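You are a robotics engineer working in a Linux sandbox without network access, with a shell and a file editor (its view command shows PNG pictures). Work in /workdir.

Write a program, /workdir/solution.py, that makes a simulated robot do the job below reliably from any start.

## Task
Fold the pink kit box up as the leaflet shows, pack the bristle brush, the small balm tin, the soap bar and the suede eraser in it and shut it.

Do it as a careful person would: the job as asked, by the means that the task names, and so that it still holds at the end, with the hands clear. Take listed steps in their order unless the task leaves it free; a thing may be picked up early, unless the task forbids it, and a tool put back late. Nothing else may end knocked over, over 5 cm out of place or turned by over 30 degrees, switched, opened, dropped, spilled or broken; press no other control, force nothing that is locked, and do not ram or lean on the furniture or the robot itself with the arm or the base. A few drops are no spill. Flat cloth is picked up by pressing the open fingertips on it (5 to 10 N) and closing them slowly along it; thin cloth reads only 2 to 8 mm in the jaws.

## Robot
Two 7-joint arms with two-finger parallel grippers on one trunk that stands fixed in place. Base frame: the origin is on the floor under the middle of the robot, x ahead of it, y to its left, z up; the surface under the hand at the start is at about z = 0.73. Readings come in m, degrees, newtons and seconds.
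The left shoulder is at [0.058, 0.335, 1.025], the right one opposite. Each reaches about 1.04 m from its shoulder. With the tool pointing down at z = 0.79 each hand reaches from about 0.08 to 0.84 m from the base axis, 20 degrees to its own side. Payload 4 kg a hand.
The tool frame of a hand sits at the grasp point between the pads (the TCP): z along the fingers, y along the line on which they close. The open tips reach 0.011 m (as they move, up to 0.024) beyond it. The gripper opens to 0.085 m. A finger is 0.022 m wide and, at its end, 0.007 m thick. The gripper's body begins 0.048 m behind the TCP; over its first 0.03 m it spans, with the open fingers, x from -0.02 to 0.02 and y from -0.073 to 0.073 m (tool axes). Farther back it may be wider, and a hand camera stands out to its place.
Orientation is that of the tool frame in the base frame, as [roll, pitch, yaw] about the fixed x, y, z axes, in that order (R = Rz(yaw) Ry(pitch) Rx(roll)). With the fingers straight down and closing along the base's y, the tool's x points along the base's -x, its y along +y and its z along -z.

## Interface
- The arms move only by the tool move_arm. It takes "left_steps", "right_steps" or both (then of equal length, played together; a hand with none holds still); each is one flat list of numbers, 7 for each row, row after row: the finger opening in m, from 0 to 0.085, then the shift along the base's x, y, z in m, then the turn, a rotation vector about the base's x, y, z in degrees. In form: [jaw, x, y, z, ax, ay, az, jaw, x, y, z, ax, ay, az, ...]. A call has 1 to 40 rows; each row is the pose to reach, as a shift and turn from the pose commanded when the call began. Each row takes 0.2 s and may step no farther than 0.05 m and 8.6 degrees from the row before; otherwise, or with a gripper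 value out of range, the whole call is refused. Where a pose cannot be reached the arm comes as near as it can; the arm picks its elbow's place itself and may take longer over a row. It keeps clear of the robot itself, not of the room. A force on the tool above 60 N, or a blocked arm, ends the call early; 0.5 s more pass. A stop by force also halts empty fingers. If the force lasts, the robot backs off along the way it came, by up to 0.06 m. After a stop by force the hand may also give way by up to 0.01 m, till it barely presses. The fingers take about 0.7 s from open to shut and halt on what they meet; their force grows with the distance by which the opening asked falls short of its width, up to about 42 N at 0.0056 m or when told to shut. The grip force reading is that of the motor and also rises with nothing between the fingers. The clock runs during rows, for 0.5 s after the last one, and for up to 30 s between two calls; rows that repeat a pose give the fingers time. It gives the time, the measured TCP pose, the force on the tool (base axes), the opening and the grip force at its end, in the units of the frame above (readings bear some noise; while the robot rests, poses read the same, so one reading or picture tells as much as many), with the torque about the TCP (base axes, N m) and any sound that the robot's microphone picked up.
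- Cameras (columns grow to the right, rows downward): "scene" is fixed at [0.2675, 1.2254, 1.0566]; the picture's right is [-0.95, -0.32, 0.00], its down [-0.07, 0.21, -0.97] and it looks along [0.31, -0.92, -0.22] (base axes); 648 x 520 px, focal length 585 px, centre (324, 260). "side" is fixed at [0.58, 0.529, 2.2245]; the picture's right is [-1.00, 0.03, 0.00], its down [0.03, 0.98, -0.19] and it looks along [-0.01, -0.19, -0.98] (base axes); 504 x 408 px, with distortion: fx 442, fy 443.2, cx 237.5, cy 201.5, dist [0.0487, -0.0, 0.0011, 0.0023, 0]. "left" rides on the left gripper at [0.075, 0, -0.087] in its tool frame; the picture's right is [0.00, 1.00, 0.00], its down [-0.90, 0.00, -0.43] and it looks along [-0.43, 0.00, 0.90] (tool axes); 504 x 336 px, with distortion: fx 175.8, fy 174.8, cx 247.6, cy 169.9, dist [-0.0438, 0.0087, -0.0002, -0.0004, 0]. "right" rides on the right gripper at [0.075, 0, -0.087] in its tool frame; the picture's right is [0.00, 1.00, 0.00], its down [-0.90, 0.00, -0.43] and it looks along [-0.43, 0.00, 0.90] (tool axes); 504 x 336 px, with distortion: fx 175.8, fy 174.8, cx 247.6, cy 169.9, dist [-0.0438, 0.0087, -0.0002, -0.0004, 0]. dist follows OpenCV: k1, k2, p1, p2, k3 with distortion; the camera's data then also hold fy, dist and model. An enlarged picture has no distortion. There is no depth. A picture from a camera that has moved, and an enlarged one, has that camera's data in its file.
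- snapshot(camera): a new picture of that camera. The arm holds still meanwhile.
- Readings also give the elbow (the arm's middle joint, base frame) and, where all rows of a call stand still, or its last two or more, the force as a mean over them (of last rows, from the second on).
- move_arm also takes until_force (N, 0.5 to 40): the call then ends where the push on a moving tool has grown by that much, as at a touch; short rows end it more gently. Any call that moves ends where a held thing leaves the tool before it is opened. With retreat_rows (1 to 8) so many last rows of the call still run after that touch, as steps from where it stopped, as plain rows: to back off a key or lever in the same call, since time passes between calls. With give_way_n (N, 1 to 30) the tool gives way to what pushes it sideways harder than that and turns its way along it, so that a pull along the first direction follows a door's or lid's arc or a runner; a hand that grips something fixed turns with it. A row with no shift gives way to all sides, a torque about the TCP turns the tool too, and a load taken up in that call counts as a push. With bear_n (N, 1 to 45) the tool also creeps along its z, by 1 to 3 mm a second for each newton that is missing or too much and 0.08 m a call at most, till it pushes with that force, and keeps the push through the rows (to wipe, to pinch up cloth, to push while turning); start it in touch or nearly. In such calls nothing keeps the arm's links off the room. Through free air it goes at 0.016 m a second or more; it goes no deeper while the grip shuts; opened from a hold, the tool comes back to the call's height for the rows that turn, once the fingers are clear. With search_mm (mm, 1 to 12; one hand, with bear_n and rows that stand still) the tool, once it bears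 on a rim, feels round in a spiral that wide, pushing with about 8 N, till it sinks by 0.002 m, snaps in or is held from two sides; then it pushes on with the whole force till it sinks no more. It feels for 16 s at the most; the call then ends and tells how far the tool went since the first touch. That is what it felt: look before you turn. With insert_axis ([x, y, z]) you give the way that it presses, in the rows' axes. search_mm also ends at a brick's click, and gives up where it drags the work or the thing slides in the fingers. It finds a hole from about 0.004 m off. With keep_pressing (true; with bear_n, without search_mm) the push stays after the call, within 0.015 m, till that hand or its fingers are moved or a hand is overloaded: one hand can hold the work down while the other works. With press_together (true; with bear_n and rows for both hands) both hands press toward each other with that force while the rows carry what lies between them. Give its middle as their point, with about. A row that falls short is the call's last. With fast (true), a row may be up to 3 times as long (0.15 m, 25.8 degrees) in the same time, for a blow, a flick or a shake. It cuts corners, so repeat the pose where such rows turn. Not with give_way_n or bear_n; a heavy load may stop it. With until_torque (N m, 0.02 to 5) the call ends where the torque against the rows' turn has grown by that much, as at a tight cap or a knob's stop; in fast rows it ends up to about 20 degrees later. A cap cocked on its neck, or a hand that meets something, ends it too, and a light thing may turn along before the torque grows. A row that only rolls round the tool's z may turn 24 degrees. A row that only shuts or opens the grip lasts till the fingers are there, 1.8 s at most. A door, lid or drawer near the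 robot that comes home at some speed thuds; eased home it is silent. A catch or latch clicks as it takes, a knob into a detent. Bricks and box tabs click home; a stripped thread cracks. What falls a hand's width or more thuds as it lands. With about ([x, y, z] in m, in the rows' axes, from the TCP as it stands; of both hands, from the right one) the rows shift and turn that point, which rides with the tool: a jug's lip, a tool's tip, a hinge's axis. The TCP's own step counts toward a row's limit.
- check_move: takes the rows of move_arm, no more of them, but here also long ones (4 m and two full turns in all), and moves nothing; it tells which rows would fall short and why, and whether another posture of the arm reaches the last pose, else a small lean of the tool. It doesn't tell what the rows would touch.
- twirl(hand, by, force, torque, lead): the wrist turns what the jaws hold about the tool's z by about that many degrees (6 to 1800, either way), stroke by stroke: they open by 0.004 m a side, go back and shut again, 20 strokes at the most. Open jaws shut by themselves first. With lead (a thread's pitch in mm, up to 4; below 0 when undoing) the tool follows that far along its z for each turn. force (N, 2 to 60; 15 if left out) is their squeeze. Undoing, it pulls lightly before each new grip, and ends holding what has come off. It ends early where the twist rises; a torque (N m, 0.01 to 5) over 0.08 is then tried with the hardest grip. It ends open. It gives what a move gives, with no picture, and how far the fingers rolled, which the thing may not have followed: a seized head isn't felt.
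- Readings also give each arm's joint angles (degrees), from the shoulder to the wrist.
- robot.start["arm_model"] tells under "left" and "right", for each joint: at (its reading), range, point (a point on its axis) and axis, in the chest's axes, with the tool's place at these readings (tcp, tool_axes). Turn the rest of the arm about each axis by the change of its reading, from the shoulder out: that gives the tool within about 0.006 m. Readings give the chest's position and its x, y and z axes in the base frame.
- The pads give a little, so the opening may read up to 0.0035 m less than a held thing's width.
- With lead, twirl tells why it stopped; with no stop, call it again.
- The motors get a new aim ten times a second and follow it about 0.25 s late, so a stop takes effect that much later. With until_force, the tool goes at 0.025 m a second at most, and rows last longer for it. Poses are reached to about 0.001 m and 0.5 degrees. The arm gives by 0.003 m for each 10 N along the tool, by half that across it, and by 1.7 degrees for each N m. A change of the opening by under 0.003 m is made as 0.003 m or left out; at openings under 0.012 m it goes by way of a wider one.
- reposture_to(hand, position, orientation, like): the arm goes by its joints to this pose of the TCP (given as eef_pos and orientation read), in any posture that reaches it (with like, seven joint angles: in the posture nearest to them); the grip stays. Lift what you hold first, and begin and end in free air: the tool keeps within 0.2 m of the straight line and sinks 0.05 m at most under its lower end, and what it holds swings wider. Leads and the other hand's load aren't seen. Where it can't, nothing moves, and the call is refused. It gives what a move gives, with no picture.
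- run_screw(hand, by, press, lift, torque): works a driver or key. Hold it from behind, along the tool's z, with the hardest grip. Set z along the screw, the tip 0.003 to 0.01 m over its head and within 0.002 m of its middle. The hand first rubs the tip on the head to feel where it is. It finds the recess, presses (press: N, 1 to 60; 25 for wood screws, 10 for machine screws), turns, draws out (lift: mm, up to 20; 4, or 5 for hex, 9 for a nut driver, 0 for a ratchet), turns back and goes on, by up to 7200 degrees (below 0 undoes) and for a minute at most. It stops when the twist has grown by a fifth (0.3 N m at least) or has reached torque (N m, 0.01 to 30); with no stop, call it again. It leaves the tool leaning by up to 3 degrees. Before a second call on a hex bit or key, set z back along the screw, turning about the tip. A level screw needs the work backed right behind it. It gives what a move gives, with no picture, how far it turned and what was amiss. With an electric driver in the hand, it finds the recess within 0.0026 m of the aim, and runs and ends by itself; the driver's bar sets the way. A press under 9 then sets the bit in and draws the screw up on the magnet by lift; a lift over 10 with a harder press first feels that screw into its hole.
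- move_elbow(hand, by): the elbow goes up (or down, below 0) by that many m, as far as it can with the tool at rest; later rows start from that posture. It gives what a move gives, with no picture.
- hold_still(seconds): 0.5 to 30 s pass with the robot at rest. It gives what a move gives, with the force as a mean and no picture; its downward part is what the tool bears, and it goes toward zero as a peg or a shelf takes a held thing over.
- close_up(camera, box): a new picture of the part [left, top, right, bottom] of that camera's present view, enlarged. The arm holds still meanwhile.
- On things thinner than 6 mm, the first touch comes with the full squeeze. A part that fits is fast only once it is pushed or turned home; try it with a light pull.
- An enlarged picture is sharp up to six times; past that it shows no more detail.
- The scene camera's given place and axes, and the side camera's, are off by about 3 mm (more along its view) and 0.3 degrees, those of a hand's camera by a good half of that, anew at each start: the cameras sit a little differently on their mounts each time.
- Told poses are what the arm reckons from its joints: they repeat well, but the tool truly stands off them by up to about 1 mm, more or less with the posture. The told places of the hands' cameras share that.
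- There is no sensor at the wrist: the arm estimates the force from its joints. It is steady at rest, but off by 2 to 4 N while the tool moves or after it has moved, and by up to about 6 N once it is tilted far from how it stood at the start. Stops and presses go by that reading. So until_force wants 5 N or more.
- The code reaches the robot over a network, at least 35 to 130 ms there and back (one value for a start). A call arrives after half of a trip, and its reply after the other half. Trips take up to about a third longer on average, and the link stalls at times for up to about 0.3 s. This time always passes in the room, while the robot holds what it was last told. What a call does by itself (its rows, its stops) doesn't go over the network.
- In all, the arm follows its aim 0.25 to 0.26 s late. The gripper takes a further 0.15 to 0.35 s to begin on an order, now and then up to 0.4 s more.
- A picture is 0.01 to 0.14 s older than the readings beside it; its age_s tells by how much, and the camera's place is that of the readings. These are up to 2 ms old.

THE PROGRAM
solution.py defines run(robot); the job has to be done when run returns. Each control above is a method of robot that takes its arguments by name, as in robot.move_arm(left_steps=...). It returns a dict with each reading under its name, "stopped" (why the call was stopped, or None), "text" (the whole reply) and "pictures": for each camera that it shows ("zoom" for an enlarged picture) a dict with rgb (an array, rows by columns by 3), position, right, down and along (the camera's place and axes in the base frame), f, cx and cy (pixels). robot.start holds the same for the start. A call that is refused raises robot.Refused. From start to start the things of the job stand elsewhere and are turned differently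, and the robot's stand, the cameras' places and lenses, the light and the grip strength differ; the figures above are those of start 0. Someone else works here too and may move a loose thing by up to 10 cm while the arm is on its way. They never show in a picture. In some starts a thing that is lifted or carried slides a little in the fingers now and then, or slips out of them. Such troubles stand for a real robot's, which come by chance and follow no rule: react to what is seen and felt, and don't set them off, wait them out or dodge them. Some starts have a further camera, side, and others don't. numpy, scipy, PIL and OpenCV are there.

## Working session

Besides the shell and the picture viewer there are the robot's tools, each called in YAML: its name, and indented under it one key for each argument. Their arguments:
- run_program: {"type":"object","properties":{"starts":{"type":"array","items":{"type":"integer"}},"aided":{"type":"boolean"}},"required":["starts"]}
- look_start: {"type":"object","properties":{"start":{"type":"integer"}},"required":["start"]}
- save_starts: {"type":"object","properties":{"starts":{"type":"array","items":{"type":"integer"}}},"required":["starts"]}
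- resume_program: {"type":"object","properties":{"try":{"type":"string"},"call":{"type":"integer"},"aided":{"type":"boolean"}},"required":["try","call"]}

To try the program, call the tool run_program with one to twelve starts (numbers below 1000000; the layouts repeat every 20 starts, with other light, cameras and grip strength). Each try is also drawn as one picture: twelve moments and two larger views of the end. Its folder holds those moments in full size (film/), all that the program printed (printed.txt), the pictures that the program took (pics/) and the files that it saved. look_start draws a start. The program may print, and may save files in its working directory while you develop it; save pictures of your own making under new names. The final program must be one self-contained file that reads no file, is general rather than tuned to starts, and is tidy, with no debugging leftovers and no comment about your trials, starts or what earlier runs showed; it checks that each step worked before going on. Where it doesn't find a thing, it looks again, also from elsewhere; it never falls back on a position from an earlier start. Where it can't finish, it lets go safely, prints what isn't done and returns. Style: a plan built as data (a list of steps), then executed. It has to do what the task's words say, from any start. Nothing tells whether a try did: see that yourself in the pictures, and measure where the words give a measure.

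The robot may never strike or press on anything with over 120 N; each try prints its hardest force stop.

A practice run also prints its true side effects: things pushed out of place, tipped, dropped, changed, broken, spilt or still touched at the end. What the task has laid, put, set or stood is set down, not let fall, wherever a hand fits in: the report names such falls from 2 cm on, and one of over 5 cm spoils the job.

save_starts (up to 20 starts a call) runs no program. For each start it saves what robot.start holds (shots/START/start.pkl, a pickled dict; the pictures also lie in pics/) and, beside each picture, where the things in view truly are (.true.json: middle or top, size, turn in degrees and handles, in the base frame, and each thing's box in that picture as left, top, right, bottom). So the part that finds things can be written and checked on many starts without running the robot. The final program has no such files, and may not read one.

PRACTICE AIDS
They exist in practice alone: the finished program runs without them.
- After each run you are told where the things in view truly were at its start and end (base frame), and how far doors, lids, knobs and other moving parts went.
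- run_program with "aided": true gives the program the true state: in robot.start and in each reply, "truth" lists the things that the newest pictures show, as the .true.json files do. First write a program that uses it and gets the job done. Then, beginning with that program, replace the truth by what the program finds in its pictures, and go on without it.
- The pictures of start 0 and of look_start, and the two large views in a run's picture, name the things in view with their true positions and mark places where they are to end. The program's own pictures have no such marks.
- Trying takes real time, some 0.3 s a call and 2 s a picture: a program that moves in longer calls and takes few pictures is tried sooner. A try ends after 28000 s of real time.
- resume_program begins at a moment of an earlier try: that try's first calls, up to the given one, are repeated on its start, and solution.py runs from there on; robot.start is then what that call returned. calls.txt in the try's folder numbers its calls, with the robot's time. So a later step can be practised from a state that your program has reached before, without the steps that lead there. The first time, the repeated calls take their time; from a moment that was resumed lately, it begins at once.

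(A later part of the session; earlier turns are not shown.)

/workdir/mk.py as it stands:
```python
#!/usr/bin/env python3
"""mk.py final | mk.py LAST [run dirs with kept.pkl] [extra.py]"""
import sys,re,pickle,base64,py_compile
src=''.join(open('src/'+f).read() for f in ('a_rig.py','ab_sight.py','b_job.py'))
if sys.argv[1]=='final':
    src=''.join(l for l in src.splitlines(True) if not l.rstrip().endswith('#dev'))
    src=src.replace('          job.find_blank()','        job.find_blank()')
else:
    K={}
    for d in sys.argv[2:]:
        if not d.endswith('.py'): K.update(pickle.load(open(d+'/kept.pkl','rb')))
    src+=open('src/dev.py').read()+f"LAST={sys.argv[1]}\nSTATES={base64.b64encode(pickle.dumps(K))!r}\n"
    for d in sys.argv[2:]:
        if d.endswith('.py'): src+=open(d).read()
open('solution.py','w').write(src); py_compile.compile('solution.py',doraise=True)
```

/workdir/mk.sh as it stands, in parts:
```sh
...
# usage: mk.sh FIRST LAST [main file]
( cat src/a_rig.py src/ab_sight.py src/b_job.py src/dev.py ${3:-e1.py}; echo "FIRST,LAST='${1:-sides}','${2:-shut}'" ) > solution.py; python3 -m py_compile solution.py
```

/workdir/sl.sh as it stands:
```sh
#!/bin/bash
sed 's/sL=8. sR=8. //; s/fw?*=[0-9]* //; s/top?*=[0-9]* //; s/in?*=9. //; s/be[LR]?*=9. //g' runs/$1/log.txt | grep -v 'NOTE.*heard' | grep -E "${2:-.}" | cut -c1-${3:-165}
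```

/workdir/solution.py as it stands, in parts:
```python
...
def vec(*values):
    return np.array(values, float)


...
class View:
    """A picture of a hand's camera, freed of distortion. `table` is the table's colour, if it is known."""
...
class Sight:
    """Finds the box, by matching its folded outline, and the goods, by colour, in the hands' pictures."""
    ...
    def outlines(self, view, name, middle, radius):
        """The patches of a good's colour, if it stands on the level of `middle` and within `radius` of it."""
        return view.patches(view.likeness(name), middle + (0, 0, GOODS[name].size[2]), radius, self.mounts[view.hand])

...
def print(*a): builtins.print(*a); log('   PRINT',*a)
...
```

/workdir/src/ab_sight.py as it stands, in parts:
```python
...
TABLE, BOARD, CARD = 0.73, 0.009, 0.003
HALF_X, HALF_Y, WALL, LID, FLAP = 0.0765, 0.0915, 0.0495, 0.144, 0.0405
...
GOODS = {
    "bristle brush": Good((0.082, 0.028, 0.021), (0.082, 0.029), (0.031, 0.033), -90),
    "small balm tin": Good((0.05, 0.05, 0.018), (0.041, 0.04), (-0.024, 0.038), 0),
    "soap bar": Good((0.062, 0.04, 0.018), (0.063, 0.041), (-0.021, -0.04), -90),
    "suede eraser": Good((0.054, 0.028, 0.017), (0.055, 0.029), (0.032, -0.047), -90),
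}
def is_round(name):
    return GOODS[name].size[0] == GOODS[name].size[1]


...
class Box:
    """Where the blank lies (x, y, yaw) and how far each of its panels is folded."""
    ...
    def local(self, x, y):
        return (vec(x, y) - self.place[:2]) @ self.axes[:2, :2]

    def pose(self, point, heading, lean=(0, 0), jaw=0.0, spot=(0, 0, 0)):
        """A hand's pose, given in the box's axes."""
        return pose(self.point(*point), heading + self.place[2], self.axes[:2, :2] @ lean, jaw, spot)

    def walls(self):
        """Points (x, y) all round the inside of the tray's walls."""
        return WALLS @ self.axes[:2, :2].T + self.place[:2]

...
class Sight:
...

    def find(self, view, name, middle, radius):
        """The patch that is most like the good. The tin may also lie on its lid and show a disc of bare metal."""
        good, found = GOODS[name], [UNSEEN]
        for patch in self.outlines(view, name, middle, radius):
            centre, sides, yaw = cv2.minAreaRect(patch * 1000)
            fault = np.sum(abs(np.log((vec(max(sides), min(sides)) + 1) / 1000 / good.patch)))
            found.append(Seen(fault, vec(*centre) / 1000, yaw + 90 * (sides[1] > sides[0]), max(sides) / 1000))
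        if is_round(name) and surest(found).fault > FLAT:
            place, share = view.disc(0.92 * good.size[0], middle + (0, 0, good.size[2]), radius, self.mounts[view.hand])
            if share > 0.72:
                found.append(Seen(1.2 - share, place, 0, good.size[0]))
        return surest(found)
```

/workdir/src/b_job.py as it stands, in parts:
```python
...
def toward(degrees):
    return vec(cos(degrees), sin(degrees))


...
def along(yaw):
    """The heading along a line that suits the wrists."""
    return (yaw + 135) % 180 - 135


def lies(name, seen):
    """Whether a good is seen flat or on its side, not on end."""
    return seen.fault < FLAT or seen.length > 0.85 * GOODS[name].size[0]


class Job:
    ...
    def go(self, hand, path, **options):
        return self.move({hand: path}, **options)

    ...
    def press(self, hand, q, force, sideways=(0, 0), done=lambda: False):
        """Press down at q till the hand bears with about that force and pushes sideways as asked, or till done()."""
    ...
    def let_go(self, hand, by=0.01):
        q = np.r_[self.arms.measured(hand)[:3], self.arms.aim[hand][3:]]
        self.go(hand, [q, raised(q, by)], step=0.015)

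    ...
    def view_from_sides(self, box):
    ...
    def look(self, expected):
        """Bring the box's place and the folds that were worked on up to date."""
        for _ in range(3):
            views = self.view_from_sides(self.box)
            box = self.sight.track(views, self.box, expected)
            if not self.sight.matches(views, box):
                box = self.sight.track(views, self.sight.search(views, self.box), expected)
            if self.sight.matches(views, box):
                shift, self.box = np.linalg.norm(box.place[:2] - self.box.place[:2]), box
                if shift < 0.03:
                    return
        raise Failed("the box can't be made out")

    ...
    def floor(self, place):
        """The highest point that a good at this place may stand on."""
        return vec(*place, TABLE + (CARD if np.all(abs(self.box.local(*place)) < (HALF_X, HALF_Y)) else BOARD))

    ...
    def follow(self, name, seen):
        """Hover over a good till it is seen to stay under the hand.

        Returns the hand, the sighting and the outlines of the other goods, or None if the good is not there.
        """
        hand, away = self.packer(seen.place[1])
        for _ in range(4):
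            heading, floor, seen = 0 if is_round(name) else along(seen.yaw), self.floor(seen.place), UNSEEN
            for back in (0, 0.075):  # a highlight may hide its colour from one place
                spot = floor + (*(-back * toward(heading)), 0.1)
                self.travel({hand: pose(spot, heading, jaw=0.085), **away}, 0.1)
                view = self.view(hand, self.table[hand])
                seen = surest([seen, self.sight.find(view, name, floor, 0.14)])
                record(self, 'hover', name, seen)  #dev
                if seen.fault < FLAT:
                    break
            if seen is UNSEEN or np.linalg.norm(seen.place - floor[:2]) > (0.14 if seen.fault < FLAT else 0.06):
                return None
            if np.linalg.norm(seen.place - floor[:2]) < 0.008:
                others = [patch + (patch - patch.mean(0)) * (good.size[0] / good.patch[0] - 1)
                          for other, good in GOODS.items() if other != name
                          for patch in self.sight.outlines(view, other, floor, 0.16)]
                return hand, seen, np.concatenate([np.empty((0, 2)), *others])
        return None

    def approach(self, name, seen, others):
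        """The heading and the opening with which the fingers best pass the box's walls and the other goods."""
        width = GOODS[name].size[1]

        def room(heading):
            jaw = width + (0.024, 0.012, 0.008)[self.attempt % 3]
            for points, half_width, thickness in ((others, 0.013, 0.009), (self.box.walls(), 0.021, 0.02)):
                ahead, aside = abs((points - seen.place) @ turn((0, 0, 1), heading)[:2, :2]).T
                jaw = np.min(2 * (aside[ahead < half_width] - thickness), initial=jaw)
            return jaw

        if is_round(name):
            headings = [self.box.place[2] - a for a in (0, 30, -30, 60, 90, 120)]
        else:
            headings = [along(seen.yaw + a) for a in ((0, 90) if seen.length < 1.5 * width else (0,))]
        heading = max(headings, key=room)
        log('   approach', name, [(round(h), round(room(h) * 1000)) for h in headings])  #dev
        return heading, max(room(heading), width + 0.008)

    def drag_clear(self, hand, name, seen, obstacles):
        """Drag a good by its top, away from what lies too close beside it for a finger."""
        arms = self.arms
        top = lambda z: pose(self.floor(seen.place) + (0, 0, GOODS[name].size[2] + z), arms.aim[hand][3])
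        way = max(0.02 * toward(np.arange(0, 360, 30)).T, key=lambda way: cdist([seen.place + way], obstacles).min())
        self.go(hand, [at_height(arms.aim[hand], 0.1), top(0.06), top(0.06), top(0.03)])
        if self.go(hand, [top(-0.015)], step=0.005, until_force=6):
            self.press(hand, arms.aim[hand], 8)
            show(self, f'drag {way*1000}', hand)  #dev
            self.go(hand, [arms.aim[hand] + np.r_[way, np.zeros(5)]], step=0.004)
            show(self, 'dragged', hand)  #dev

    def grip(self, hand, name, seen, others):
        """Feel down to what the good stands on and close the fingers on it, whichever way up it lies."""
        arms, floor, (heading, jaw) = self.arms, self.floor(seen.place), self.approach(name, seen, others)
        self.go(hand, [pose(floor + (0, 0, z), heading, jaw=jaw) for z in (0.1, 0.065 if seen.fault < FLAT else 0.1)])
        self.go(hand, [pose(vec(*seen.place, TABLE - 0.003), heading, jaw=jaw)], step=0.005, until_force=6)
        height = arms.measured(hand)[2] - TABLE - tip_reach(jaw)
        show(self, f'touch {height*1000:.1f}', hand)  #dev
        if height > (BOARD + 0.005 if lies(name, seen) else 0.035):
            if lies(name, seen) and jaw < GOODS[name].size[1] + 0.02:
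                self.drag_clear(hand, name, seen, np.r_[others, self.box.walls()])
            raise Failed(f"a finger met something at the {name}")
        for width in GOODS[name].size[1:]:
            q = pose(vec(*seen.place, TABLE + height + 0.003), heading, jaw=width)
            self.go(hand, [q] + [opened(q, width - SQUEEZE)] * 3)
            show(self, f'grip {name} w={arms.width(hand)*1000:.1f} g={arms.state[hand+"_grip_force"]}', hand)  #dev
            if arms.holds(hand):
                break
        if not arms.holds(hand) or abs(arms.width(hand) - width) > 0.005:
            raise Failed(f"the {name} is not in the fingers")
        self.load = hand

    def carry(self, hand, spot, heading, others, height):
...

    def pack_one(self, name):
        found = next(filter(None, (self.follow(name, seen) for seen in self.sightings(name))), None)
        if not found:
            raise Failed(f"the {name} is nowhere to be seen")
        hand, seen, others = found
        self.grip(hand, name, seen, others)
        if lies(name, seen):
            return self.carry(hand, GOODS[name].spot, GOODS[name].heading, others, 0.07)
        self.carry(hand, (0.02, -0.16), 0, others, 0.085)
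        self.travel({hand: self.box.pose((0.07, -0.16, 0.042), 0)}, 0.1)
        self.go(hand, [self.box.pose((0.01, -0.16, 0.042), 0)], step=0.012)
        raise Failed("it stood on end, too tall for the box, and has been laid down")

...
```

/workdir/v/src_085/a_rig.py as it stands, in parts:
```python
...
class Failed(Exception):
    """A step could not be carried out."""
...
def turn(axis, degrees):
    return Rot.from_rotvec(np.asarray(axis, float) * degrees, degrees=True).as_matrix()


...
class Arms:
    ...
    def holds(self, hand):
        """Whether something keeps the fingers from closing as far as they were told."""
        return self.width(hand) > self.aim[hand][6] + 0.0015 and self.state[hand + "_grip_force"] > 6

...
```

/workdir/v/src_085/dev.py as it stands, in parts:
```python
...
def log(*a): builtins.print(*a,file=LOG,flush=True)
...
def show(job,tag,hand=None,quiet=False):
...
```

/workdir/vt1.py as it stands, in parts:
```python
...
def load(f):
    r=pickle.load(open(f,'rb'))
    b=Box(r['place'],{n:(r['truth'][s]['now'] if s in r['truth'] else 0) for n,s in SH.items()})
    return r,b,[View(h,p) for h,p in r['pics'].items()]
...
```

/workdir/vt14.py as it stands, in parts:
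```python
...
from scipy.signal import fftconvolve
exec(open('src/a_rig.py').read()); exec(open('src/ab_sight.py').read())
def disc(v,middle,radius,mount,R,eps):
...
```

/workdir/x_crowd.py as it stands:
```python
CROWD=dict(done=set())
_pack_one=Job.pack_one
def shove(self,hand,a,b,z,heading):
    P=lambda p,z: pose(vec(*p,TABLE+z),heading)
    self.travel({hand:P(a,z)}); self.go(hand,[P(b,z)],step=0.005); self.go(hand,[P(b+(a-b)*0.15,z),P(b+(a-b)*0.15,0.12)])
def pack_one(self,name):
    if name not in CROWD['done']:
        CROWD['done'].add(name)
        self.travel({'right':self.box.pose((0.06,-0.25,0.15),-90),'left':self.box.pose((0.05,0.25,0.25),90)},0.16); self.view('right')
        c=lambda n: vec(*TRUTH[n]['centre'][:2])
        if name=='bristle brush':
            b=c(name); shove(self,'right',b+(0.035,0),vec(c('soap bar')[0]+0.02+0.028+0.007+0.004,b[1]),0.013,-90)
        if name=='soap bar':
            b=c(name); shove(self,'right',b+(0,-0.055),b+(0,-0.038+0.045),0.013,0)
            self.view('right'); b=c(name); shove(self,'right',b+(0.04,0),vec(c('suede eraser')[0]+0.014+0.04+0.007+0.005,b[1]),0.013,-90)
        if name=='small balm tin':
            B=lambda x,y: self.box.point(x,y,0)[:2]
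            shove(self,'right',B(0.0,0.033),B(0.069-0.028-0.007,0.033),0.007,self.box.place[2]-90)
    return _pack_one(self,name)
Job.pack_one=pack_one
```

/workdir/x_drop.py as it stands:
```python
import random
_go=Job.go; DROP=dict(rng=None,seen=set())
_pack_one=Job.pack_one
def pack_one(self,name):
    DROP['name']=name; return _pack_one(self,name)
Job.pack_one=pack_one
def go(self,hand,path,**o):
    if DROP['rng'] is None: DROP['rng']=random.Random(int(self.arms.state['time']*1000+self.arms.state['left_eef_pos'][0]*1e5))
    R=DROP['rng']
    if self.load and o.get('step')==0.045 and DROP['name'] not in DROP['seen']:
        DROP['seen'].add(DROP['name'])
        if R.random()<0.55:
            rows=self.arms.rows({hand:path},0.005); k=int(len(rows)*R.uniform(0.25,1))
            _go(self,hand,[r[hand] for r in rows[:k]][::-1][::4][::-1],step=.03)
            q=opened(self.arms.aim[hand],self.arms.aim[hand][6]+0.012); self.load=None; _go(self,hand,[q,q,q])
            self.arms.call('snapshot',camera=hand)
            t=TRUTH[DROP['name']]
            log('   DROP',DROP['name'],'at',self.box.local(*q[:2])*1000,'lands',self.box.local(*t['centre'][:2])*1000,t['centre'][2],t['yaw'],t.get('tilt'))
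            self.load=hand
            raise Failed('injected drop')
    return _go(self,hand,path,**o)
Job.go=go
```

```bash
cd /workdir && ./sl.sh 086_start158 . 200 | head -70
```

```text
[3] == flat  t=429 [379.6 163.7  -3.4] m0.98  err [ 0.3 -0.6  0.1] J l63,70,23 r56,124,18
[10] seek bristle brush [ 456.  -159.8] yaw 95 len 81 f0.04 err [-1.   0.2] 1
[12] hover bristle brush [ 457.2 -161.7] yaw 95 len 82 f0.10 err [ 0.2 -1.7] 1
   approach bristle brush [(-85, 12)]
[14] touch 26.7: bw=28 lid=8 wL=47 wR=47 flap?=91 box 379,164,-4 |r z27 e0,0,0 F1,-2,2
[20] drag [20.  0.]: bw=28 lid=8 wL=47 wR=47 flap?=91 box 379,164,-4 |r z29 e1,1,5 F-1,-2,13
[21] dragged: bw=28 lid=8 wL=47 wR=47 flap?=91 box 379,164,-4 |r z30 e1,1,5 F-1,-0,9
   PRINT pack the bristle brush: a finger met something at the bristle brush
[28] seek bristle brush [ 475.6 -159.7] yaw 94 len 80 f0.02 err [-0.4  0.3] 0
[30] hover bristle brush [ 476.3 -161.5] yaw 94 len 80 f0.05 err [ 0.3 -1.5] -0
   approach bristle brush [(-86, 44)]
[32] touch 8.7: bw=28 lid=8 wL=47 wR=47 flap?=91 box 379,164,-4 |r z9 e0,0,0 F0,-2,2
[33] grip bristle brush w=28.0 g=23.0: bw=28 lid=8 wL=47 wR=47 flap?=91 box 379,164,-4 |r z12 e-1,0,0 F-0,-2,1
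   carry 0.046 25
[35] down: bw=28 lid?=8 wL?=47 wR?=47 flap?=91 box 379,164,-4 |r z6 e-1,-1,4 F-0,-2,6
[39] == pack bristle brush t=486 [379.5 163.7  -3.3] m0.96  err [ 0.2 -0.6  0.2] J l62,71,22 r32,142,21
bristle brush [('0.03', 81, array([-1., -0.])), ('0.11', 88, array([-0.,  6.])), ('0.03', 80, array([ 1., -1.]))] [-0.  0.]
[48] seek small balm tin [430.9 -95.3] yaw 90 len 40 f0.02 err [ 0.9 -0.3] 0
[50] hover small balm tin [430.4 -95.3] yaw 90 len 42 f0.10 err [ 0.4 -0.3] 0
   approach small balm tin [(-3, 74), (-33, 74), (27, 74), (-63, 74), (-93, 74), (-123, 74)]
[52] touch 8.6: beL?=88 bw=28 lid=8 wL=47 wR=47 flap?=91 box 380,164,-4 |r z9 e0,0,0 F2,-2,2
[53] grip small balm tin w=49.9 g=19.9: beL?=88 bw=28 lid=8 wL=47 wR=47 flap?=91 box 380,164,-4 |r z11 e-0,-0,-0 F0,-0,2
   carry 0.019 58
[55] down: beL=88 bw=28 lid?=8 wL?=47 wR?=47 flap?=91 box 380,164,-4 |r z5 e0,0,0 F1,-2,1
[59] == pack small balm tin t=528 [379.8 163.7  -3.4] m0.94  err [-0.2 -0.6  0.4] J l62,71,22 r30,142,23
bristle brush [('0.03', 79, array([26., -1.])), ('0.07', 87, array([29.,  6.])), ('0.10', 79, array([30., -2.]))] [28. -0.]
small balm tin [('0.07', 41, array([ 0., -1.])), ('0.06', 41, array([-0., -1.])), ('0.07', 39, array([ 1., -1.]))] [-0. -1.]
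   PRINT pack the small balm tin: the bristle brush is not in its place
[63] seek bristle brush none
[65] seek bristle brush [436.9 189.5] yaw 90 len 79 f0.06 err [-4.1 -3.5] 2
[67] hover bristle brush [441.7 193.4] yaw 89 len 80 f0.06 err [0.7 0.4] 1
   approach bristle brush [(-91, -18)]
[69] touch 5.6: beL=88 bw=22 lid=8 wL?=47 wR?=47 flap?=91 box 380,165,-4 |r z6 e0,0,0 F0,-1,2
[70] grip bristle brush w=30.7 g=26.8: beL=88 bw=23 lid=8 wL=47 wR?=47 flap?=91 box 378,163,-2 |r z8 e-1,-0,-0 F1,-1,-0
[72] down: beL=88 bw=23 lid=8 wL=47 wR?=47 flap?=91 box 348,167,-5 |r z7 e0,0,0 F0,-2,2
[79] == pack small balm tin t=563 [348.5 166.3  -4.4] m0.91  err [ 0.5 -0.7  0.1] J l61,71,22 r54,139,23
bristle brush [('0.06', 79, array([26., -0.])), ('0.22', 77, array([31.,  2.])), ('0.07', 79, array([29., -2.]))] [28.  0.]
small balm tin [('0.07', 41, array([ 1., -0.])), ('0.08', 41, array([-0., -1.])), ('0.10', 38, array([ 0., -0.]))] [-0. -0.]
   PRINT pack the small balm tin: the bristle brush is not in its place
[83] seek bristle brush none
[85] seek bristle brush [406.  190.8] yaw 87 len 79 f0.07 err [-4.  -4.2] -0
[87] hover bristle brush [411.8 194.7] yaw 89 len 80 f0.03 err [ 1.8 -0.3] 2
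   approach bristle brush [(-91, -20)]
[89] touch 4.0: beL=88 bw=7 lid=8 wL?=47 wR?=47 flap?=91 box 348,167,-5 |r z4 e0,0,0 F1,0,1
[90] grip bristle brush w=30.7 g=25.4: beL=87 bw=8 lid=8 wL?=47 wR?=47 flap?=91 box 347,167,-3 |r z8 e-1,1,0 F-0,-1,-1
[92] down: beL=87 bw=8 lid=8 wL?=47 wR?=47 flap?=91 box 316,173,-7 |r z6 e0,1,4 F-1,-2,5
[99] == pack small balm tin t=599 [314.8 172.4  -6.6] m0.83  err [-1.5 -0.5  0.1] J l60,71,21 r51,142,22
bristle brush [('0.07', 79, array([28.,  1.])), ('0.11', 84, array([32.,  5.])), ('0.04', 79, array([31., -0.]))] [31.  1.]
small balm tin [('0.07', 41, array([ 2., -0.])), ('0.06', 41, array([ 1., -1.])), ('0.07', 39, array([ 2., -0.]))] [ 1. -1.]
   PRINT pack the small balm tin: the bristle brush is not in its place
[103] seek bristle brush none
[105] seek bristle brush [375.4 195.4] yaw 88 len 79 f0.09 err [-4.6 -3.6] 2
[107] hover bristle brush [381.  198.7] yaw 88 len 79 f0.05 err [ 1.  -0.3] 2
   approach bristle brush [(-92, -24)]
[109] touch 2.9: beL=87 bw=3 lid=8 wL?=47 wR?=47 flap?=91 box 316,173,-7 |r z3 e0,0,0 F0,-2,2
[110] grip bristle brush w=30.7 g=24.3: beL=87 bw=7 lid=8 wL?=47 wR?=47 flap?=91 box 316,171,-5 tilt 1 |r z6 e-0,0,-1 F2,-2,-2
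[112] down: beL=87 bw=8 lid=8 wL?=47 wR?=47 flap?=91 box 282,179,-9 |r z3 e-0,1,1 F-0,-0,4
[119] == pack small balm tin t=636 [280.8 178.   -8.6] m0.82  err [-5.3  0.3 -0.5] J l60,69,20 r48,149,21
bristle brush [('0.24', 79, array([28.,  1.])), ('0.15', 83, array([37.,  6.])), ('0.03', 79, array([35., -2.]))] [34.  2.]
small balm tin [('0.09', 41, array([6., 0.])), ('0.06', 41, array([ 5., -0.])), ('0.04', 39, array([ 6., -0.]))] [ 5. -0.]
   PRINT pack the small balm tin: the bristle brush is not in its place
   PRINT Stopped: the bristle brush is not in its place. Not done: pack the small balm tin; pack the soap bar; pack the suede eraser; lower the lid with its wings inside; shut the lid with its flap tu
```

View /workdir/runs/086_start158/film.png

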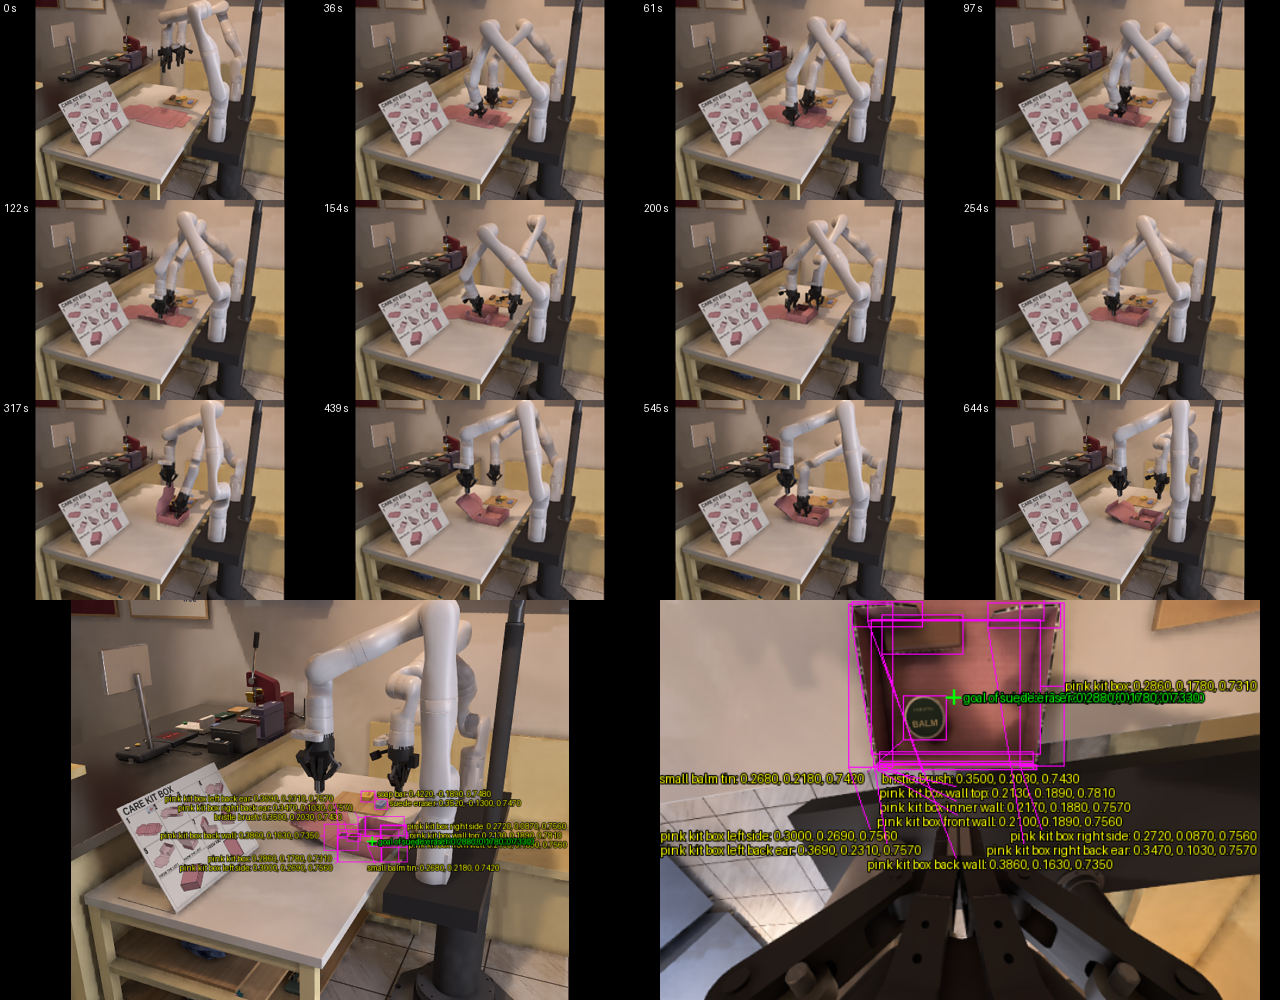

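```bash
cd /workdir && cat > t_false.py <<'E'
import glob,pickle,sys,os
import numpy as np, cv2
os.system('./mk.py final')
import solution as S
n=0
for f in sorted(glob.glob('runs/0[78]*/rec_*_hover.pkl')):
    r=pickle.load(open(f,'rb')); name,seen=r['more']
    if seen[1] is None or not r['truth']: continue
    hand=[h for h in S.HANDS if h in r['pics']]
    if not hand: continue
    hand=hand[-1]; sg=S.Sight(); sg.mounts=r['mounts']
    v=S.View(hand,r['pics'][hand],r['table'][hand],S.OPEN_FINGERS); n+=1
    floor=S.vec(*seen[1],S.TABLE+S.BOARD)
    for o in S.GOODS:
        if o==name: continue
        for p in sg.outlines(v,o,floor,0.16):
            t=r['truth'].get(o); d=np.linalg.norm(p.mean(0)-t['centre'][:2]) if t else 1
            near=np.linalg.norm(p-seen[1],axis=1).min()
            if d>0.04 and near<0.06: print(f[5:17],name,'| false',o,'centre off %.0f nearest %.0f area %.0f'%(np.linalg.norm(p.mean(0)-seen[1])*1000,near*1000,cv2.contourArea(p*1000)))
print(n)
E
python3 t_false.py
```

```text
Traceback (most recent call last):
  File "/workdir/t_false.py", line 13, in <module>
    floor=S.vec(*seen[1],S.TABLE+S.BOARD)
TypeError: Value after * must be an iterable, not numpy.float64
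```

```bash
cd /workdir && sed -i 's/if seen\[1\] is None or not r/if np.ndim(seen[1])==0 or not r/' t_false.py && python3 t_false.py
```

```text
Traceback (most recent call last):
  File "/workdir/t_false.py", line 8, in <module>
    if np.ndim(seen[1])==0 or not r['truth']: continue
               ~~~~^^^
TypeError: 'NoneType' object is not subscriptable
```

```bash
cd /workdir && sed -i 's/if np.ndim(seen\[1\])==0 or not r/if seen is None or np.ndim(seen[1])==0 or not r/' t_false.py && python3 t_false.py
```

```text
076_start129 small balm tin | false soap bar centre off 113 nearest 58 area 3325
076_start129 small balm tin | false soap bar centre off 96 nearest 33 area 6501
076_start129 small balm tin | false soap bar centre off 68 nearest 55 area 430
076_start129 small balm tin | false soap bar centre off 111 nearest 52 area 8526
076_start129 small balm tin | false soap bar centre off 36 nearest 22 area 324
076_start129 small balm tin | false soap bar centre off 115 nearest 56 area 3598
076_start129 small balm tin | false soap bar centre off 98 nearest 34 area 6823
076_start129 small balm tin | false soap bar centre off 112 nearest 58 area 3547
076_start129 small balm tin | false soap bar centre off 99 nearest 36 area 6289
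076_start129 small balm tin | false soap bar centre off 67 nearest 54 area 309
076_start129 small balm tin | false soap bar centre off 103 nearest 45 area 8685
076_start129 small balm tin | false soap bar centre off 35 nearest 20 area 317
076_start129 small balm tin | false soap bar centre off 37 nearest 31 area 140
076_start129 small balm tin | false soap bar centre off 37 nearest 25 area 194
076_start129 small balm tin | false soap bar centre off 100 nearest 38 area 5528
076_start129 small balm tin | false soap bar centre off 115 nearest 59 area 3329
076_start129 small balm tin | false soap bar centre off 98 nearest 33 area 6533
076_start129 small balm tin | false soap bar centre off 97 nearest 33 area 6318
076_start129 small balm tin | false soap bar centre off 115 nearest 58 area 3344
076_start129 small balm tin | false soap bar centre off 97 nearest 33 area 6351
076_start129 small balm tin | false soap bar centre off 64 nearest 53 area 330
076_start129 small balm tin | false soap bar centre off 103 nearest 44 area 8584
076_start129 small balm tin | false soap bar centre off 37 nearest 22 area 348
076_start131 soap bar | false small balm tin centre off 58 nearest 55 area 37
076_start131 soap bar | false small balm tin centre off 53 nearest 48 area 147
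076_start131 soap bar | false small balm tin centre off 12 nearest 7 area 56
076_start131 soap bar | false small balm tin centre off 18 nearest 12 area 76
076_start131 soap bar | false suede eraser centre off 36 nearest 28 area 172
076_start134 soap bar | false small balm tin centre off 39 nearest 13 area 487
076_start134 soap bar | false small balm tin centre off 19 nearest 12 area 104
076_start134 soap bar | false suede eraser centre off 35 nearest 28 area 118
076_start136 soap bar | false small balm tin centre off 53 nearest 48 area 117
076_start136 soap bar | false small balm tin centre off 12 nearest 8 area 45
076_start136 soap bar | false small balm tin centre off 17 nearest 11 area 69
076_start140 soap bar | false small balm tin centre off 51 nearest 45 area 154
076_start140 soap bar | false small balm tin centre off 18 nearest 13 area 68
081_start142 soap bar | false small balm tin centre off 40 nearest 13 area 482
081_start142 soap bar | false small balm tin centre off 20 nearest 12 area 130
081_start149 soap bar | false small balm tin centre off 51 nearest 47 area 84
081_start149 soap bar | false small balm tin centre off 23 nearest 20 area 30
081_start149 soap bar | false small balm tin centre off 24 nearest 20 area 48
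082_start153 soap bar | false small balm tin centre off 45 nearest 42 area 36
082_start153 soap bar | false small balm tin centre off 26 nearest 23 area 24
082_start155 soap bar | false small balm tin centre off 57 nearest 54 area 24
082_start155 soap bar | false small balm tin centre off 52 nearest 45 area 134
082_start155 soap bar | false small balm tin centre off 19 nearest 14 area 62
082_start157 soap bar | false small balm tin centre off 53 nearest 49 area 56
082_start157 soap bar | false small balm tin centre off 19 nearest 14 area 54
082_start158 soap bar | false small balm tin centre off 31 nearest 10 area 771
082_start158 soap bar | false suede eraser centre off 34 nearest 27 area 135
082_start159 soap bar | false small balm tin centre off 56 nearest 53 area 24
082_start159 soap bar | false small balm tin centre off 52 nearest 45 area 114
082_start159 soap bar | false small balm tin centre off 19 nearest 13 area 76
082_start160 soap bar | false small balm tin centre off 28 nearest 24 area 116
082_start160 soap bar | false small balm tin centre off 14 nearest 10 area 36
082_start160 soap bar | false small balm tin centre off 3 nearest 1 area 42
082_start160 soap bar | false small balm tin centre off 15 nearest 11 area 40
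082_start160 soap bar | false suede eraser centre off 14 nearest 9 area 82
084_start155 soap bar | false small balm tin centre off 52 nearest 45 area 130
084_start155 soap bar | false small balm tin centre off 27 nearest 23 area 36
084_start155 soap bar | false small balm tin centre off 21 nearest 14 area 82
084_start158 soap bar | false small balm tin centre off 36 nearest 11 area 592
084_start158 soap bar | false small balm tin centre off 23 nearest 18 area 64
084_start158 soap bar | false suede eraser centre off 34 nearest 28 area 100
086_start158 bristle brush | false small balm tin centre off 24 nearest 17 area 152
246
```

```bash
cd /workdir && python3 - <<'E'
p='src/ab_sight.py'; s=open(p).read()
s=s.replace('''    def find(self, view, name, middle, radius):''','''    def neighbours(self, view, name, middle):
        """Points (x, y) round the other goods near the one at `middle`. Specks, and marks on its top, don't count."""
        points = [patch + (patch - patch.mean(0)) * (good.size[0] / good.patch[0] - 1)
                  for other, good in GOODS.items() if other != name for patch in self.outlines(view, other, middle, 0.16)
                  if cv2.contourArea(patch) > 0.00025 and cdist([middle[:2]], patch).min() > 0.4 * GOODS[name].size[1]]
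        return np.concatenate([np.empty((0, 2)), *points])

    def find(self, view, name, middle, radius):''')
open(p,'w').write(s)
p='src/b_job.py'; s=open(p).read()
a=s.index("                others = [patch + (patch"); b=s.index("        return None\n\n    def approach")
s=s[:a]+"                return hand, seen, self.sight.neighbours(view, name, self.floor(seen.place))\n"+s[b:]
a=s.index("    def approach("); b=s.index("        self.go(hand, [pose(floor + (0, 0, z), heading, jaw=jaw)")
s=s[:a]+'''    def approach(self, name, seen, others):
        """The heading with which the fingers best pass the walls and the other goods, and the opening to spare."""
        width = GOODS[name].size[1]

        def spare(heading):
            jaw = width + 0.024
            for points, half_width, thickness in ((others, 0.013, 0.009), (self.box.walls(), 0.021, 0.02)):
                ahead, aside = abs((points - seen.place) @ turn((0, 0, 1), heading)[:2, :2]).T
                jaw = np.min(2 * (aside[ahead < half_width] - thickness), initial=jaw)
            return jaw - width

        if is_round(name):
            headings = [self.box.place[2] - a for a in (0, 30, -30, 60, 90, 120)]
        else:
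            headings = [along(seen.yaw + a) for a in ((0, 90) if seen.length < 1.5 * width else (0,))]
        heading = max(headings, key=spare)
        log('   approach', name, [(round(h), round(spare(h) * 1000)) for h in headings])  #dev
        return heading, spare(heading)

    def drag_clear(self, hand, name, seen, heading, others):
        """Drag a good by its top, away from what lies too close beside it for a finger."""
        arms, obstacles = self.arms, np.r_[others, self.box.walls()]
        top = lambda z: pose(self.floor(seen.place) + (0, 0, GOODS[name].size[2] + z), heading)
        way = max(0.022 * toward(np.arange(0, 360, 30)).T, key=lambda way: cdist([seen.place + way], obstacles).min())
        self.go(hand, [top(z) for z in (0.08, 0.08, 0.08, 0.03)])
        if self.go(hand, [top(-0.015)], step=0.005, until_force=6):
            self.press(hand, arms.aim[hand], 6)
            show(self, f'drag {way*1000}', hand)  #dev
            self.go(hand, [arms.aim[hand] + np.r_[way, np.zeros(5)]], step=0.004)
            show(self, 'dragged', hand)  #dev
        self.let_go(hand)

    def grip(self, hand, name, seen, heading, spare):
        """Feel down to what the good stands on and close the fingers on it, whichever way up it lies."""
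        arms, floor = self.arms, self.floor(seen.place)
        jaw = GOODS[name].size[1] + np.clip(spare, 0.008, (0.024, 0.012, 0.008)[self.attempt % 3])
'''+s[b:]
s=s.replace('''            if lies(name, seen) and jaw < GOODS[name].size[1] + 0.02:
                self.drag_clear(hand, name, seen, np.r_[others, self.box.walls()])
''','')
s=s.replace('''        if not arms.holds(hand) or abs(arms.width(hand) - width) > 0.005:
            raise Failed(f"the {name} is not in the fingers")
        self.load = hand
''','''        if not arms.holds(hand):
            raise Failed(f"the {name} is not in the fingers")
        self.load = hand
        if not -0.005 < arms.width(hand) - width < 0.002:
            raise Failed(f"the fingers hold something other than just the {name}")
''')
s=s.replace("    def pack_one(self, name):\n","    def pack_one(self, name, dragged=False):\n")
s=s.replace('''        self.grip(hand, name, seen, others)
''','''        heading, spare = self.approach(name, seen, others)
        if spare < 0.012 and lies(name, seen) and not dragged:
            self.drag_clear(hand, name, seen, heading, others)
            self.look({})
            return self.pack_one(name, dragged=True)
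        self.grip(hand, name, seen, heading, spare)
''')
open(p,'w').write(s)
for f in ('x_crowd.py','x_drop.py'):
    s=open(f).read().replace('def pack_one(self,name):','def pack_one(self,name,**k):').replace('_pack_one(self,name)','_pack_one(self,name,**k)'); open(f,'w').write(s)
E
grep -h "grip " runs/0[78]*/log.txt | grep -v 'g=0\.' | sed -E 's/.*grip (.*) w=([0-9.]+) g.*/\1 \2/' | sort | uniq -c | awk '{printf "%s;",$0}' | tr -s ' '; ./mk.py 17 runs/084_start158 runs/084_start155 runs/084_start146 x_crowd.py
```

```text
 2 bristle brush 27.5; 1 bristle brush 27.6; 19 bristle brush 27.9; 17 bristle brush 28.0; 25 bristle brush 28.1; 1 bristle brush 29.3; 1 bristle brush 30.4; 3 bristle brush 30.7; 1 bristle brush 34.1; 1 bristle brush 35.2; 1 bristle brush 36.3; 1 small balm tin 48.3; 1 small balm tin 48.7; 4 small balm tin 49.6; 24 small balm tin 49.9; 15 small balm tin 50.0; 5 small balm tin 50.1; 4 small balm tin 50.2; 7 small balm tin 50.4; 1 small balm tin 53.2; 12 soap bar 39.9; 39 soap bar 40.0; 6 soap bar 40.1; 1 soap bar 40.2; 1 soap bar 40.3; 2 soap bar 40.5; 1 soap bar 40.9; 2 soap bar 49.5; 3 soap bar 49.9; 2 soap bar 50.4; 24 suede eraser 27.9; 20 suede eraser 28.0; 23 suede eraser 28.1;
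```

resume_program:
  try: "084_start158"
  call: 233
  aided: true

```text
start 158: the program crashed; ended at 715 s after 181 calls; force stops 0; side effects: none; picture: runs/087_start158/film.png
truly, at the start (base frame, m): pink kit box middle [0.456, 0.162, 0.731], turned -94.0 degrees; bristle brush middle [0.505, -0.16, 0.749], turned -90.0 degrees; pink kit box inside top [0.457, 0.162, 0.733], turned -94.0 degrees; small balm tin middle [0.43, -0.095, 0.748], turned -90.0 degrees; soap bar middle [0.425, -0.188, 0.748], turned -86.0 degrees; suede eraser middle [0.352, -0.13, 0.747], turned -95.0 degrees; goods board middle [0.43, -0.14, 0.734], turned -90.0 degrees; pink kit box front wall middle [0.355, 0.169, 0.731], turned to -0.0 degrees (shut 90.0, open 0.0); pink kit box right side middle [0.447, 0.046, 0.731], turned to 0.0 degrees (shut 90.0, open 0.0); pink kit box wall top middle [0.327, 0.171, 0.731], turned to -0.0 degrees (shut 90.0, open 0.0); pink kit box back wall middle [0.557, 0.154, 0.731], turned to -0.0 degrees (shut 90.0, open 0.0); pink kit box right front ear middle [0.345, 0.054, 0.731], turned to -0.0 degrees (shut 90.0, open 0.0); pink kit box left side middle [0.464, 0.278, 0.731], turned to 0.0 degrees (shut 90.0, open 0.0); pink kit box inner wall middle [0.299, 0.173, 0.731], turned to 0.0 degrees (shut 90.0, open 0.0); pink kit box right back ear middle [0.548, 0.039, 0.731], turned to 0.0 degrees (shut 90.0, open 0.0); pink kit box left front ear middle [0.362, 0.285, 0.731], turned to -0.0 degrees (shut 90.0, open 0.0)
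truly, at the end (base frame, m): pink kit box middle [0.377, 0.164, 0.731], turned -94.0 degrees; bristle brush middle [0.411, 0.195, 0.743], turned -94.0 degrees; pink kit box inside top [0.379, 0.164, 0.733], turned -94.0 degrees; small balm tin middle [0.353, 0.202, 0.742], turned -90.0 degrees; soap bar middle [0.355, 0.128, 0.742], turned -94.0 degrees; suede eraser middle [0.351, -0.13, 0.747], turned -92.0 degrees; goods board middle [0.43, -0.14, 0.734], turned -90.0 degrees; pink kit box right lid wing middle [0.541, 0.052, 0.81], turned to 47.3 degrees (shut 90.0, open 0.0); pink kit box right side middle [0.37, 0.072, 0.756], turned to 88.9 degrees (shut 90.0, open 0.0); pink kit box right back ear middle [0.444, 0.094, 0.757], turned to 93.0 degrees (shut 90.0, open 0.0); pink kit box left lid wing middle [0.556, 0.251, 0.81], turned to 47.2 degrees (shut 90.0, open 0.0); pink kit box lid middle [0.554, 0.151, 0.798], turned to 8.1 degrees (shut 90.0, open 0.0); pink kit box left side middle [0.384, 0.256, 0.756], turned to 88.9 degrees (shut 90.0, open 0.0); pink kit box back wall middle [0.475, 0.157, 0.743], turned to 28.4 degrees (shut 90.0, open 0.0); pink kit box lid flap middle [0.599, 0.148, 0.856], turned to 90.6 degrees (shut 90.0, open 0.0); pink kit box wall top middle [0.304, 0.17, 0.781], turned to 84.3 degrees (shut 90.0, open 0.0)
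truly, parts that move: pink kit box front wall turns from 90 (shut) to 0 (open) degrees: -0 at the start, -0 to 89.5 on the way, 89.4 at the end; pink kit box right side turns from 90 (shut) to 0 (open) degrees: 0 at the start, 0 to 88.9 on the way, 88.9 at the end; pink kit box wall top turns from 90 (shut) to 0 (open) degrees: -0 at the start, -0 to 84.3 on the way, 84.3 at the end; pink kit box back wall turns from 90 (shut) to 0 (open) degrees: -0 at the start, -0 to 28.4 on the way, 28.4 at the end; pink kit box right front ear turns from 90 (shut) to 0 (open) degrees: -0 at the start, -0 to 89.9 on the way, 89.9 at the end; pink kit box left side turns from 90 (shut) to 0 (open) degrees: 0 at the start, 0 to 88.9 on the way, 88.9 at the end; pink kit box inner wall turns from 90 (shut) to 0 (open) degrees: 0 at the start, 0 to 94.8 on the way, 94.8 at the end; pink kit box right back ear turns from 90 (shut) to 0 (open) degrees: 0 at the start, 0 to 93 on the way, 93 at the end
pack the bristle brush: a finger met something at the bristle brush
pack the bristle brush: a finger met something at the bristle brush
pack the bristle brush: the bristle brush is not in its place
pack the small balm tin: the bristle brush is not in its place
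pack the soap bar: a finger met something at the soap bar
pack the soap bar: a finger met something at the soap bar
pack the soap bar: the soap bar is not in its place
Traceback (most recent call last):
  File "solution.py", line 1198, in run
    carry_out(job, left[0])
    ~~~~~~~~~^^^^^^^^^^^^^^
  File "solution.py", line 1173, in carry_out
    step.action(job, *step.arguments)
    ~~~~~~~~~~~^^^^^^^^^^^^^^^^^^^^^^
  File "solution.py", line 1075, in pack
    self.pack_one(name)
    ~~~~~~~~~~~~~^^^^^^
  File "solution.py", line 1308, in pack_one
    return _pack_one(self,name,**k)
  File "solution.py", line 1054, in pack_one
    found = next(filter(None, (self.follow(name, seen) for seen in self.sightings(name))), None)
  File "solution.py", line 1054, in <genexpr>
    found = next(filter(None, (self.follow(name, seen) for seen in self.sightings(name))), None)
                                                                   ~~~~~~~~~~~~~~^^^^^^
  File "solution.py", line 949, in sightings
    self.travel({hand: q, **away}, 0.16)
    ~~~~~~~~~~~^^^^^^^^^^^^^^^^^^^^^^^^^
  File "solution.py", line 546, in travel
    self.move({hand: [over(self.arms.aim[hand]), over(goal), goal] for hand, goal in goals.items()
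    ~~~~~~~~~^^^^^^^^^^^^^^^^^^^^^^^^^^^^^^^^^^^^^^^^^^^^^^^^^^^^^^^^^^^^^^^^^^^^^^^^^^^^^^^^^^^^^
  File "solution.py", line 535, in move
    stopped = self.arms.move(paths, carrying=bool(self.load), **options)
  File "solution.py", line 147, in move
    rows, slips = self.rows(paths, step), 0
                  ~~~~~~~~~^^^^^^^^^^^^^
  File "solution.py", line 133, in rows
    for k in range(max(map(len, paths.values()))):
                   ~~~^^^^^^^^^^^^^^^^^^^^^^^^^^
ValueError: max() iterable argument is empty
```

```bash
cd /workdir && ./sl.sh 087_start158 . 130 | sed 's/bw=2.*box/box/; s/be[LR].*box/box/' | grep -v -E "^(bristle|small|soap)|seek" | head -70
```

```text
[3] == flat  t=429 [379.7 163.6  -3.4] m0.98  err [ 0.6 -0.7  0.2] J l63,70,23 r56,124,18
[12] hover bristle brush [ 457.3 -161.9] yaw 96 len 81 f0.03 err [ 0.3 -0.9] 2
   approach bristle brush [(-84, 17)]
[14] touch 26.8: box 379,164,-4 |r z27 e0,0,0 F0,-1,3
   PRINT pack the bristle brush: a finger met something at the bristle brush
[23] hover bristle brush [ 458.6 -180.4] yaw 93 len 45 f0.71 err [  1.6 -19.4] -1
[25] hover bristle brush [ 457.1 -160.1] yaw 95 len 80 f0.03 err [0.1 0.9] 1
   approach bristle brush [(-85, -18)]
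[29] drag [22.  0.]: box 379,164,-4 |r z29 e0,0,3 F-3,-2,8
[30] dragged: box 379,164,-4 |r z30 e-1,1,3 F-3,0,8
[38] hover bristle brush [ 477.3 -162.6] yaw 94 len 79 f0.07 err [ 0.3 -2.6] -0
   approach bristle brush [(-86, 18)]
[40] touch 20.4: box 379,164,-4 |r z20 e0,0,0 F0,-3,2
   PRINT pack the bristle brush: a finger met something at the bristle brush
[45] == pack bristle brush t=487 [379.4 163.6  -3.4] m0.98  err [ 0.3 -0.7  0.2] J l62,71,23 r33,124,18
   PRINT pack the bristle brush: the bristle brush is not in its place
[51] hover bristle brush [ 478. -162.] yaw 92 len 79 f0.07 err [ 1. -2.] -2
   approach bristle brush [(-88, 19)]
[53] touch 8.7: box 379,164,-4 |r z9 e0,0,0 F-0,-2,1
[54] grip bristle brush w=28.0 g=22.9: box 379,164,-4 |r z12 e-0,-1,0 F2,-1,2
   carry 0.046 26
[56] down: box 379,164,-4 |r z6 e0,0,0 F0,-2,2
[60] == pack bristle brush t=514 [379.9 163.8  -3.4] m0.96  err [ 0.7 -0.5  0.3] J l62,72,22 r33,141,21
[71] hover small balm tin [430.6 -95.8] yaw 45 len 42 f0.11 err [ 0.6 -0.8] -45
   approach small balm tin [(-3, 24), (-33, 24), (27, 24), (-63, 24), (-93, 24), (-123, 24)]
[73] touch 8.7: box 380,164,-4 |r z9 e0,0,0 F1,-2,3
[74] grip small balm tin w=49.9 g=19.6: box 380,164,-4 |r z11 e-0,-1,-0 F0,-2,2
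   carry 0.019 57
[76] down: box 380,164,-4 |r z6 e0,0,0 F0,-3,1
[80] == pack small balm tin t=556 [379.8 164.   -3.5] m0.94  err [ 0.2 -0.3  0.2] J l62,72,22 r30,141,23
   PRINT pack the small balm tin: the bristle brush is not in its place
[88] hover bristle brush [442.3 193.3] yaw 89 len 79 f0.06 err [ 0.3 -0.7] 1
   approach bristle brush [(-91, -47)]
[94] drag [-22.   0.]: box 380,164,-4 |r z24 e2,1,6 F-2,-2,10
[95] dragged: box 380,164,-4 |r z24 e4,2,6 F3,-1,8
[105] hover bristle brush [421.8 194.9] yaw 89 len 80 f0.05 err [-0.2 -0.1] -0
   approach bristle brush [(-91, -5)]
[107] touch 2.9: box 380,165,-4 |r z3 e0,0,0 F-0,-2,2
[108] grip bristle brush w=27.5 g=20.7: box 380,165,-4 |r z5 e0,0,-1 F1,-2,-0
[110] down: box 380,165,-4 |r z3 e0,1,1 F-1,-3,4
[114] == pack small balm tin t=606 [380.2 164.   -3.5] m0.94  err [ 0.5 -0.8  0.3] J l62,72,22 r54,140,23
[129] hover soap bar [ 385.9 -141.2] yaw 90 len 66 f0.06 err [ 0.9 -3.2] 0
   approach soap bar [(-90, -12)]
[133] drag [22.  0.]: box 380,165,-4 |r z26 e1,0,3 F-1,-2,9
[134] dragged: box 380,165,-4 |r z26 e1,2,3 F2,0,9
[142] hover soap bar [ 412.9 -163.5] yaw 29 len 45 f0.78 err [  4.9 -26.5] -61
[144] hover soap bar [ 407.9 -136.8] yaw 90 len 64 f0.10 err [-0.1  0.2] 0
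   approach soap bar [(-90, 24)]
[146] touch 19.5: box 380,165,-4 |r z20 e0,0,0 F0,-2,1
   PRINT pack the soap bar: a finger met something at the soap bar
[155] hover soap bar [ 408.5 -140. ] yaw 90 len 66 f0.06 err [ 0.5 -3. ] 0
   approach soap bar [(-90, 24)]
[157] touch 19.5: box 380,165,-4 |r z20 e0,0,0 F1,-2,3
   PRINT pack the soap bar: a finger met something at the soap bar
[162] == pack soap bar t=680 [380.2 163.9  -3.5] m0.94  err [ 0.5 -0.9  0.3] J l62,72,22 r24,118,26
   PRINT pack the soap bar: the soap bar is not in its place
[168] hover soap bar [ 409.  -139.8] yaw 90 len 66 f0.09 err [ 1.  -2.8] 0
   approach soap bar [(-90, 24)]
[170] touch 8.6: box 380,165,-4 |r z9 e0,0,0 F-0,-2,3
[171] grip soap bar w=40.0 g=23.1: box 380,165,-4 |r z12 e0,1,-0 F-0,-2,1
   carry 0.046 43
[173] down: box 380,165,-4 |r z6 e0,0,0 F0,-1,1
[177] == pack soap bar t=707 [377.3 163.4  -4. ] m0.90  err [ 0.3 -0.6  0.2] J l62,72,21 r27,134,28
```

```bash
cd /workdir && python3 - <<'E'
p='src/ab_sight.py'; s=open(p).read()
a=s.index("    def neighbours("); b=s.index("    def find(self, view")
s=s[:a]+'''    def rims(self, view, names, middle):
        """Points (x, y) round those of these goods that lie near `middle`. Specks of their colours don't count."""
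        points = [patch + (patch - patch.mean(0)) * (GOODS[name].size[0] / GOODS[name].patch[0] - 1)
                  for name in names for patch in self.outlines(view, name, middle, 0.16)
                  if cv2.contourArea(patch) > 0.00025]
        return np.concatenate([np.empty((0, 2)), *points])

'''+s[b:]
s=s.replace('''    def walls(self):''','''    def contains(self, place):
        return np.all(abs(self.local(*place)) < (HALF_X, HALF_Y))

    def walls(self):''')
open(p,'w').write(s)
p='src/b_job.py'; s=open(p).read()
s=s.replace('''                return hand, seen, self.sight.neighbours(view, name, self.floor(seen.place))
''','''                apart = [name] if self.box.contains(seen.place) else [name, *self.packed]
                return hand, seen, self.sight.rims(view, [other for other in GOODS if other not in apart], floor)
''')
s=s.replace("(CARD if np.all(abs(self.box.local(*place)) < (HALF_X, HALF_Y)) else BOARD)","(CARD if self.box.contains(place) else BOARD)")
s=s.replace("((others, 0.013, 0.009),","((others, 0.013, 0.014),")
s=s.replace('''        """Bring the box's place and the folds that were worked on up to date."""
        for _ in range(3):
            views = self.view_from_sides(self.box)
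''','''        """Bring the box's place and the folds that were worked on up to date, from elsewhere if need be."""
        for aside in ((0, 0, 0), (0, 0, 0), (0, -0.08, 0), (-0.06, 0.06, 0)):
            views = self.view_from_sides(Box(self.box.place + aside))
''')
open(p,'w').write(s)
p='src/a_rig.py'; s=open(p).read()
s=s.replace("range(max(map(len, paths.values())))","range(max(map(len, paths.values()), default=0))")
open(p,'w').write(s)
E
./mk.py 17 runs/084_start158 runs/084_start155 runs/084_start146 x_crowd.py
```

```text
(no output)
```

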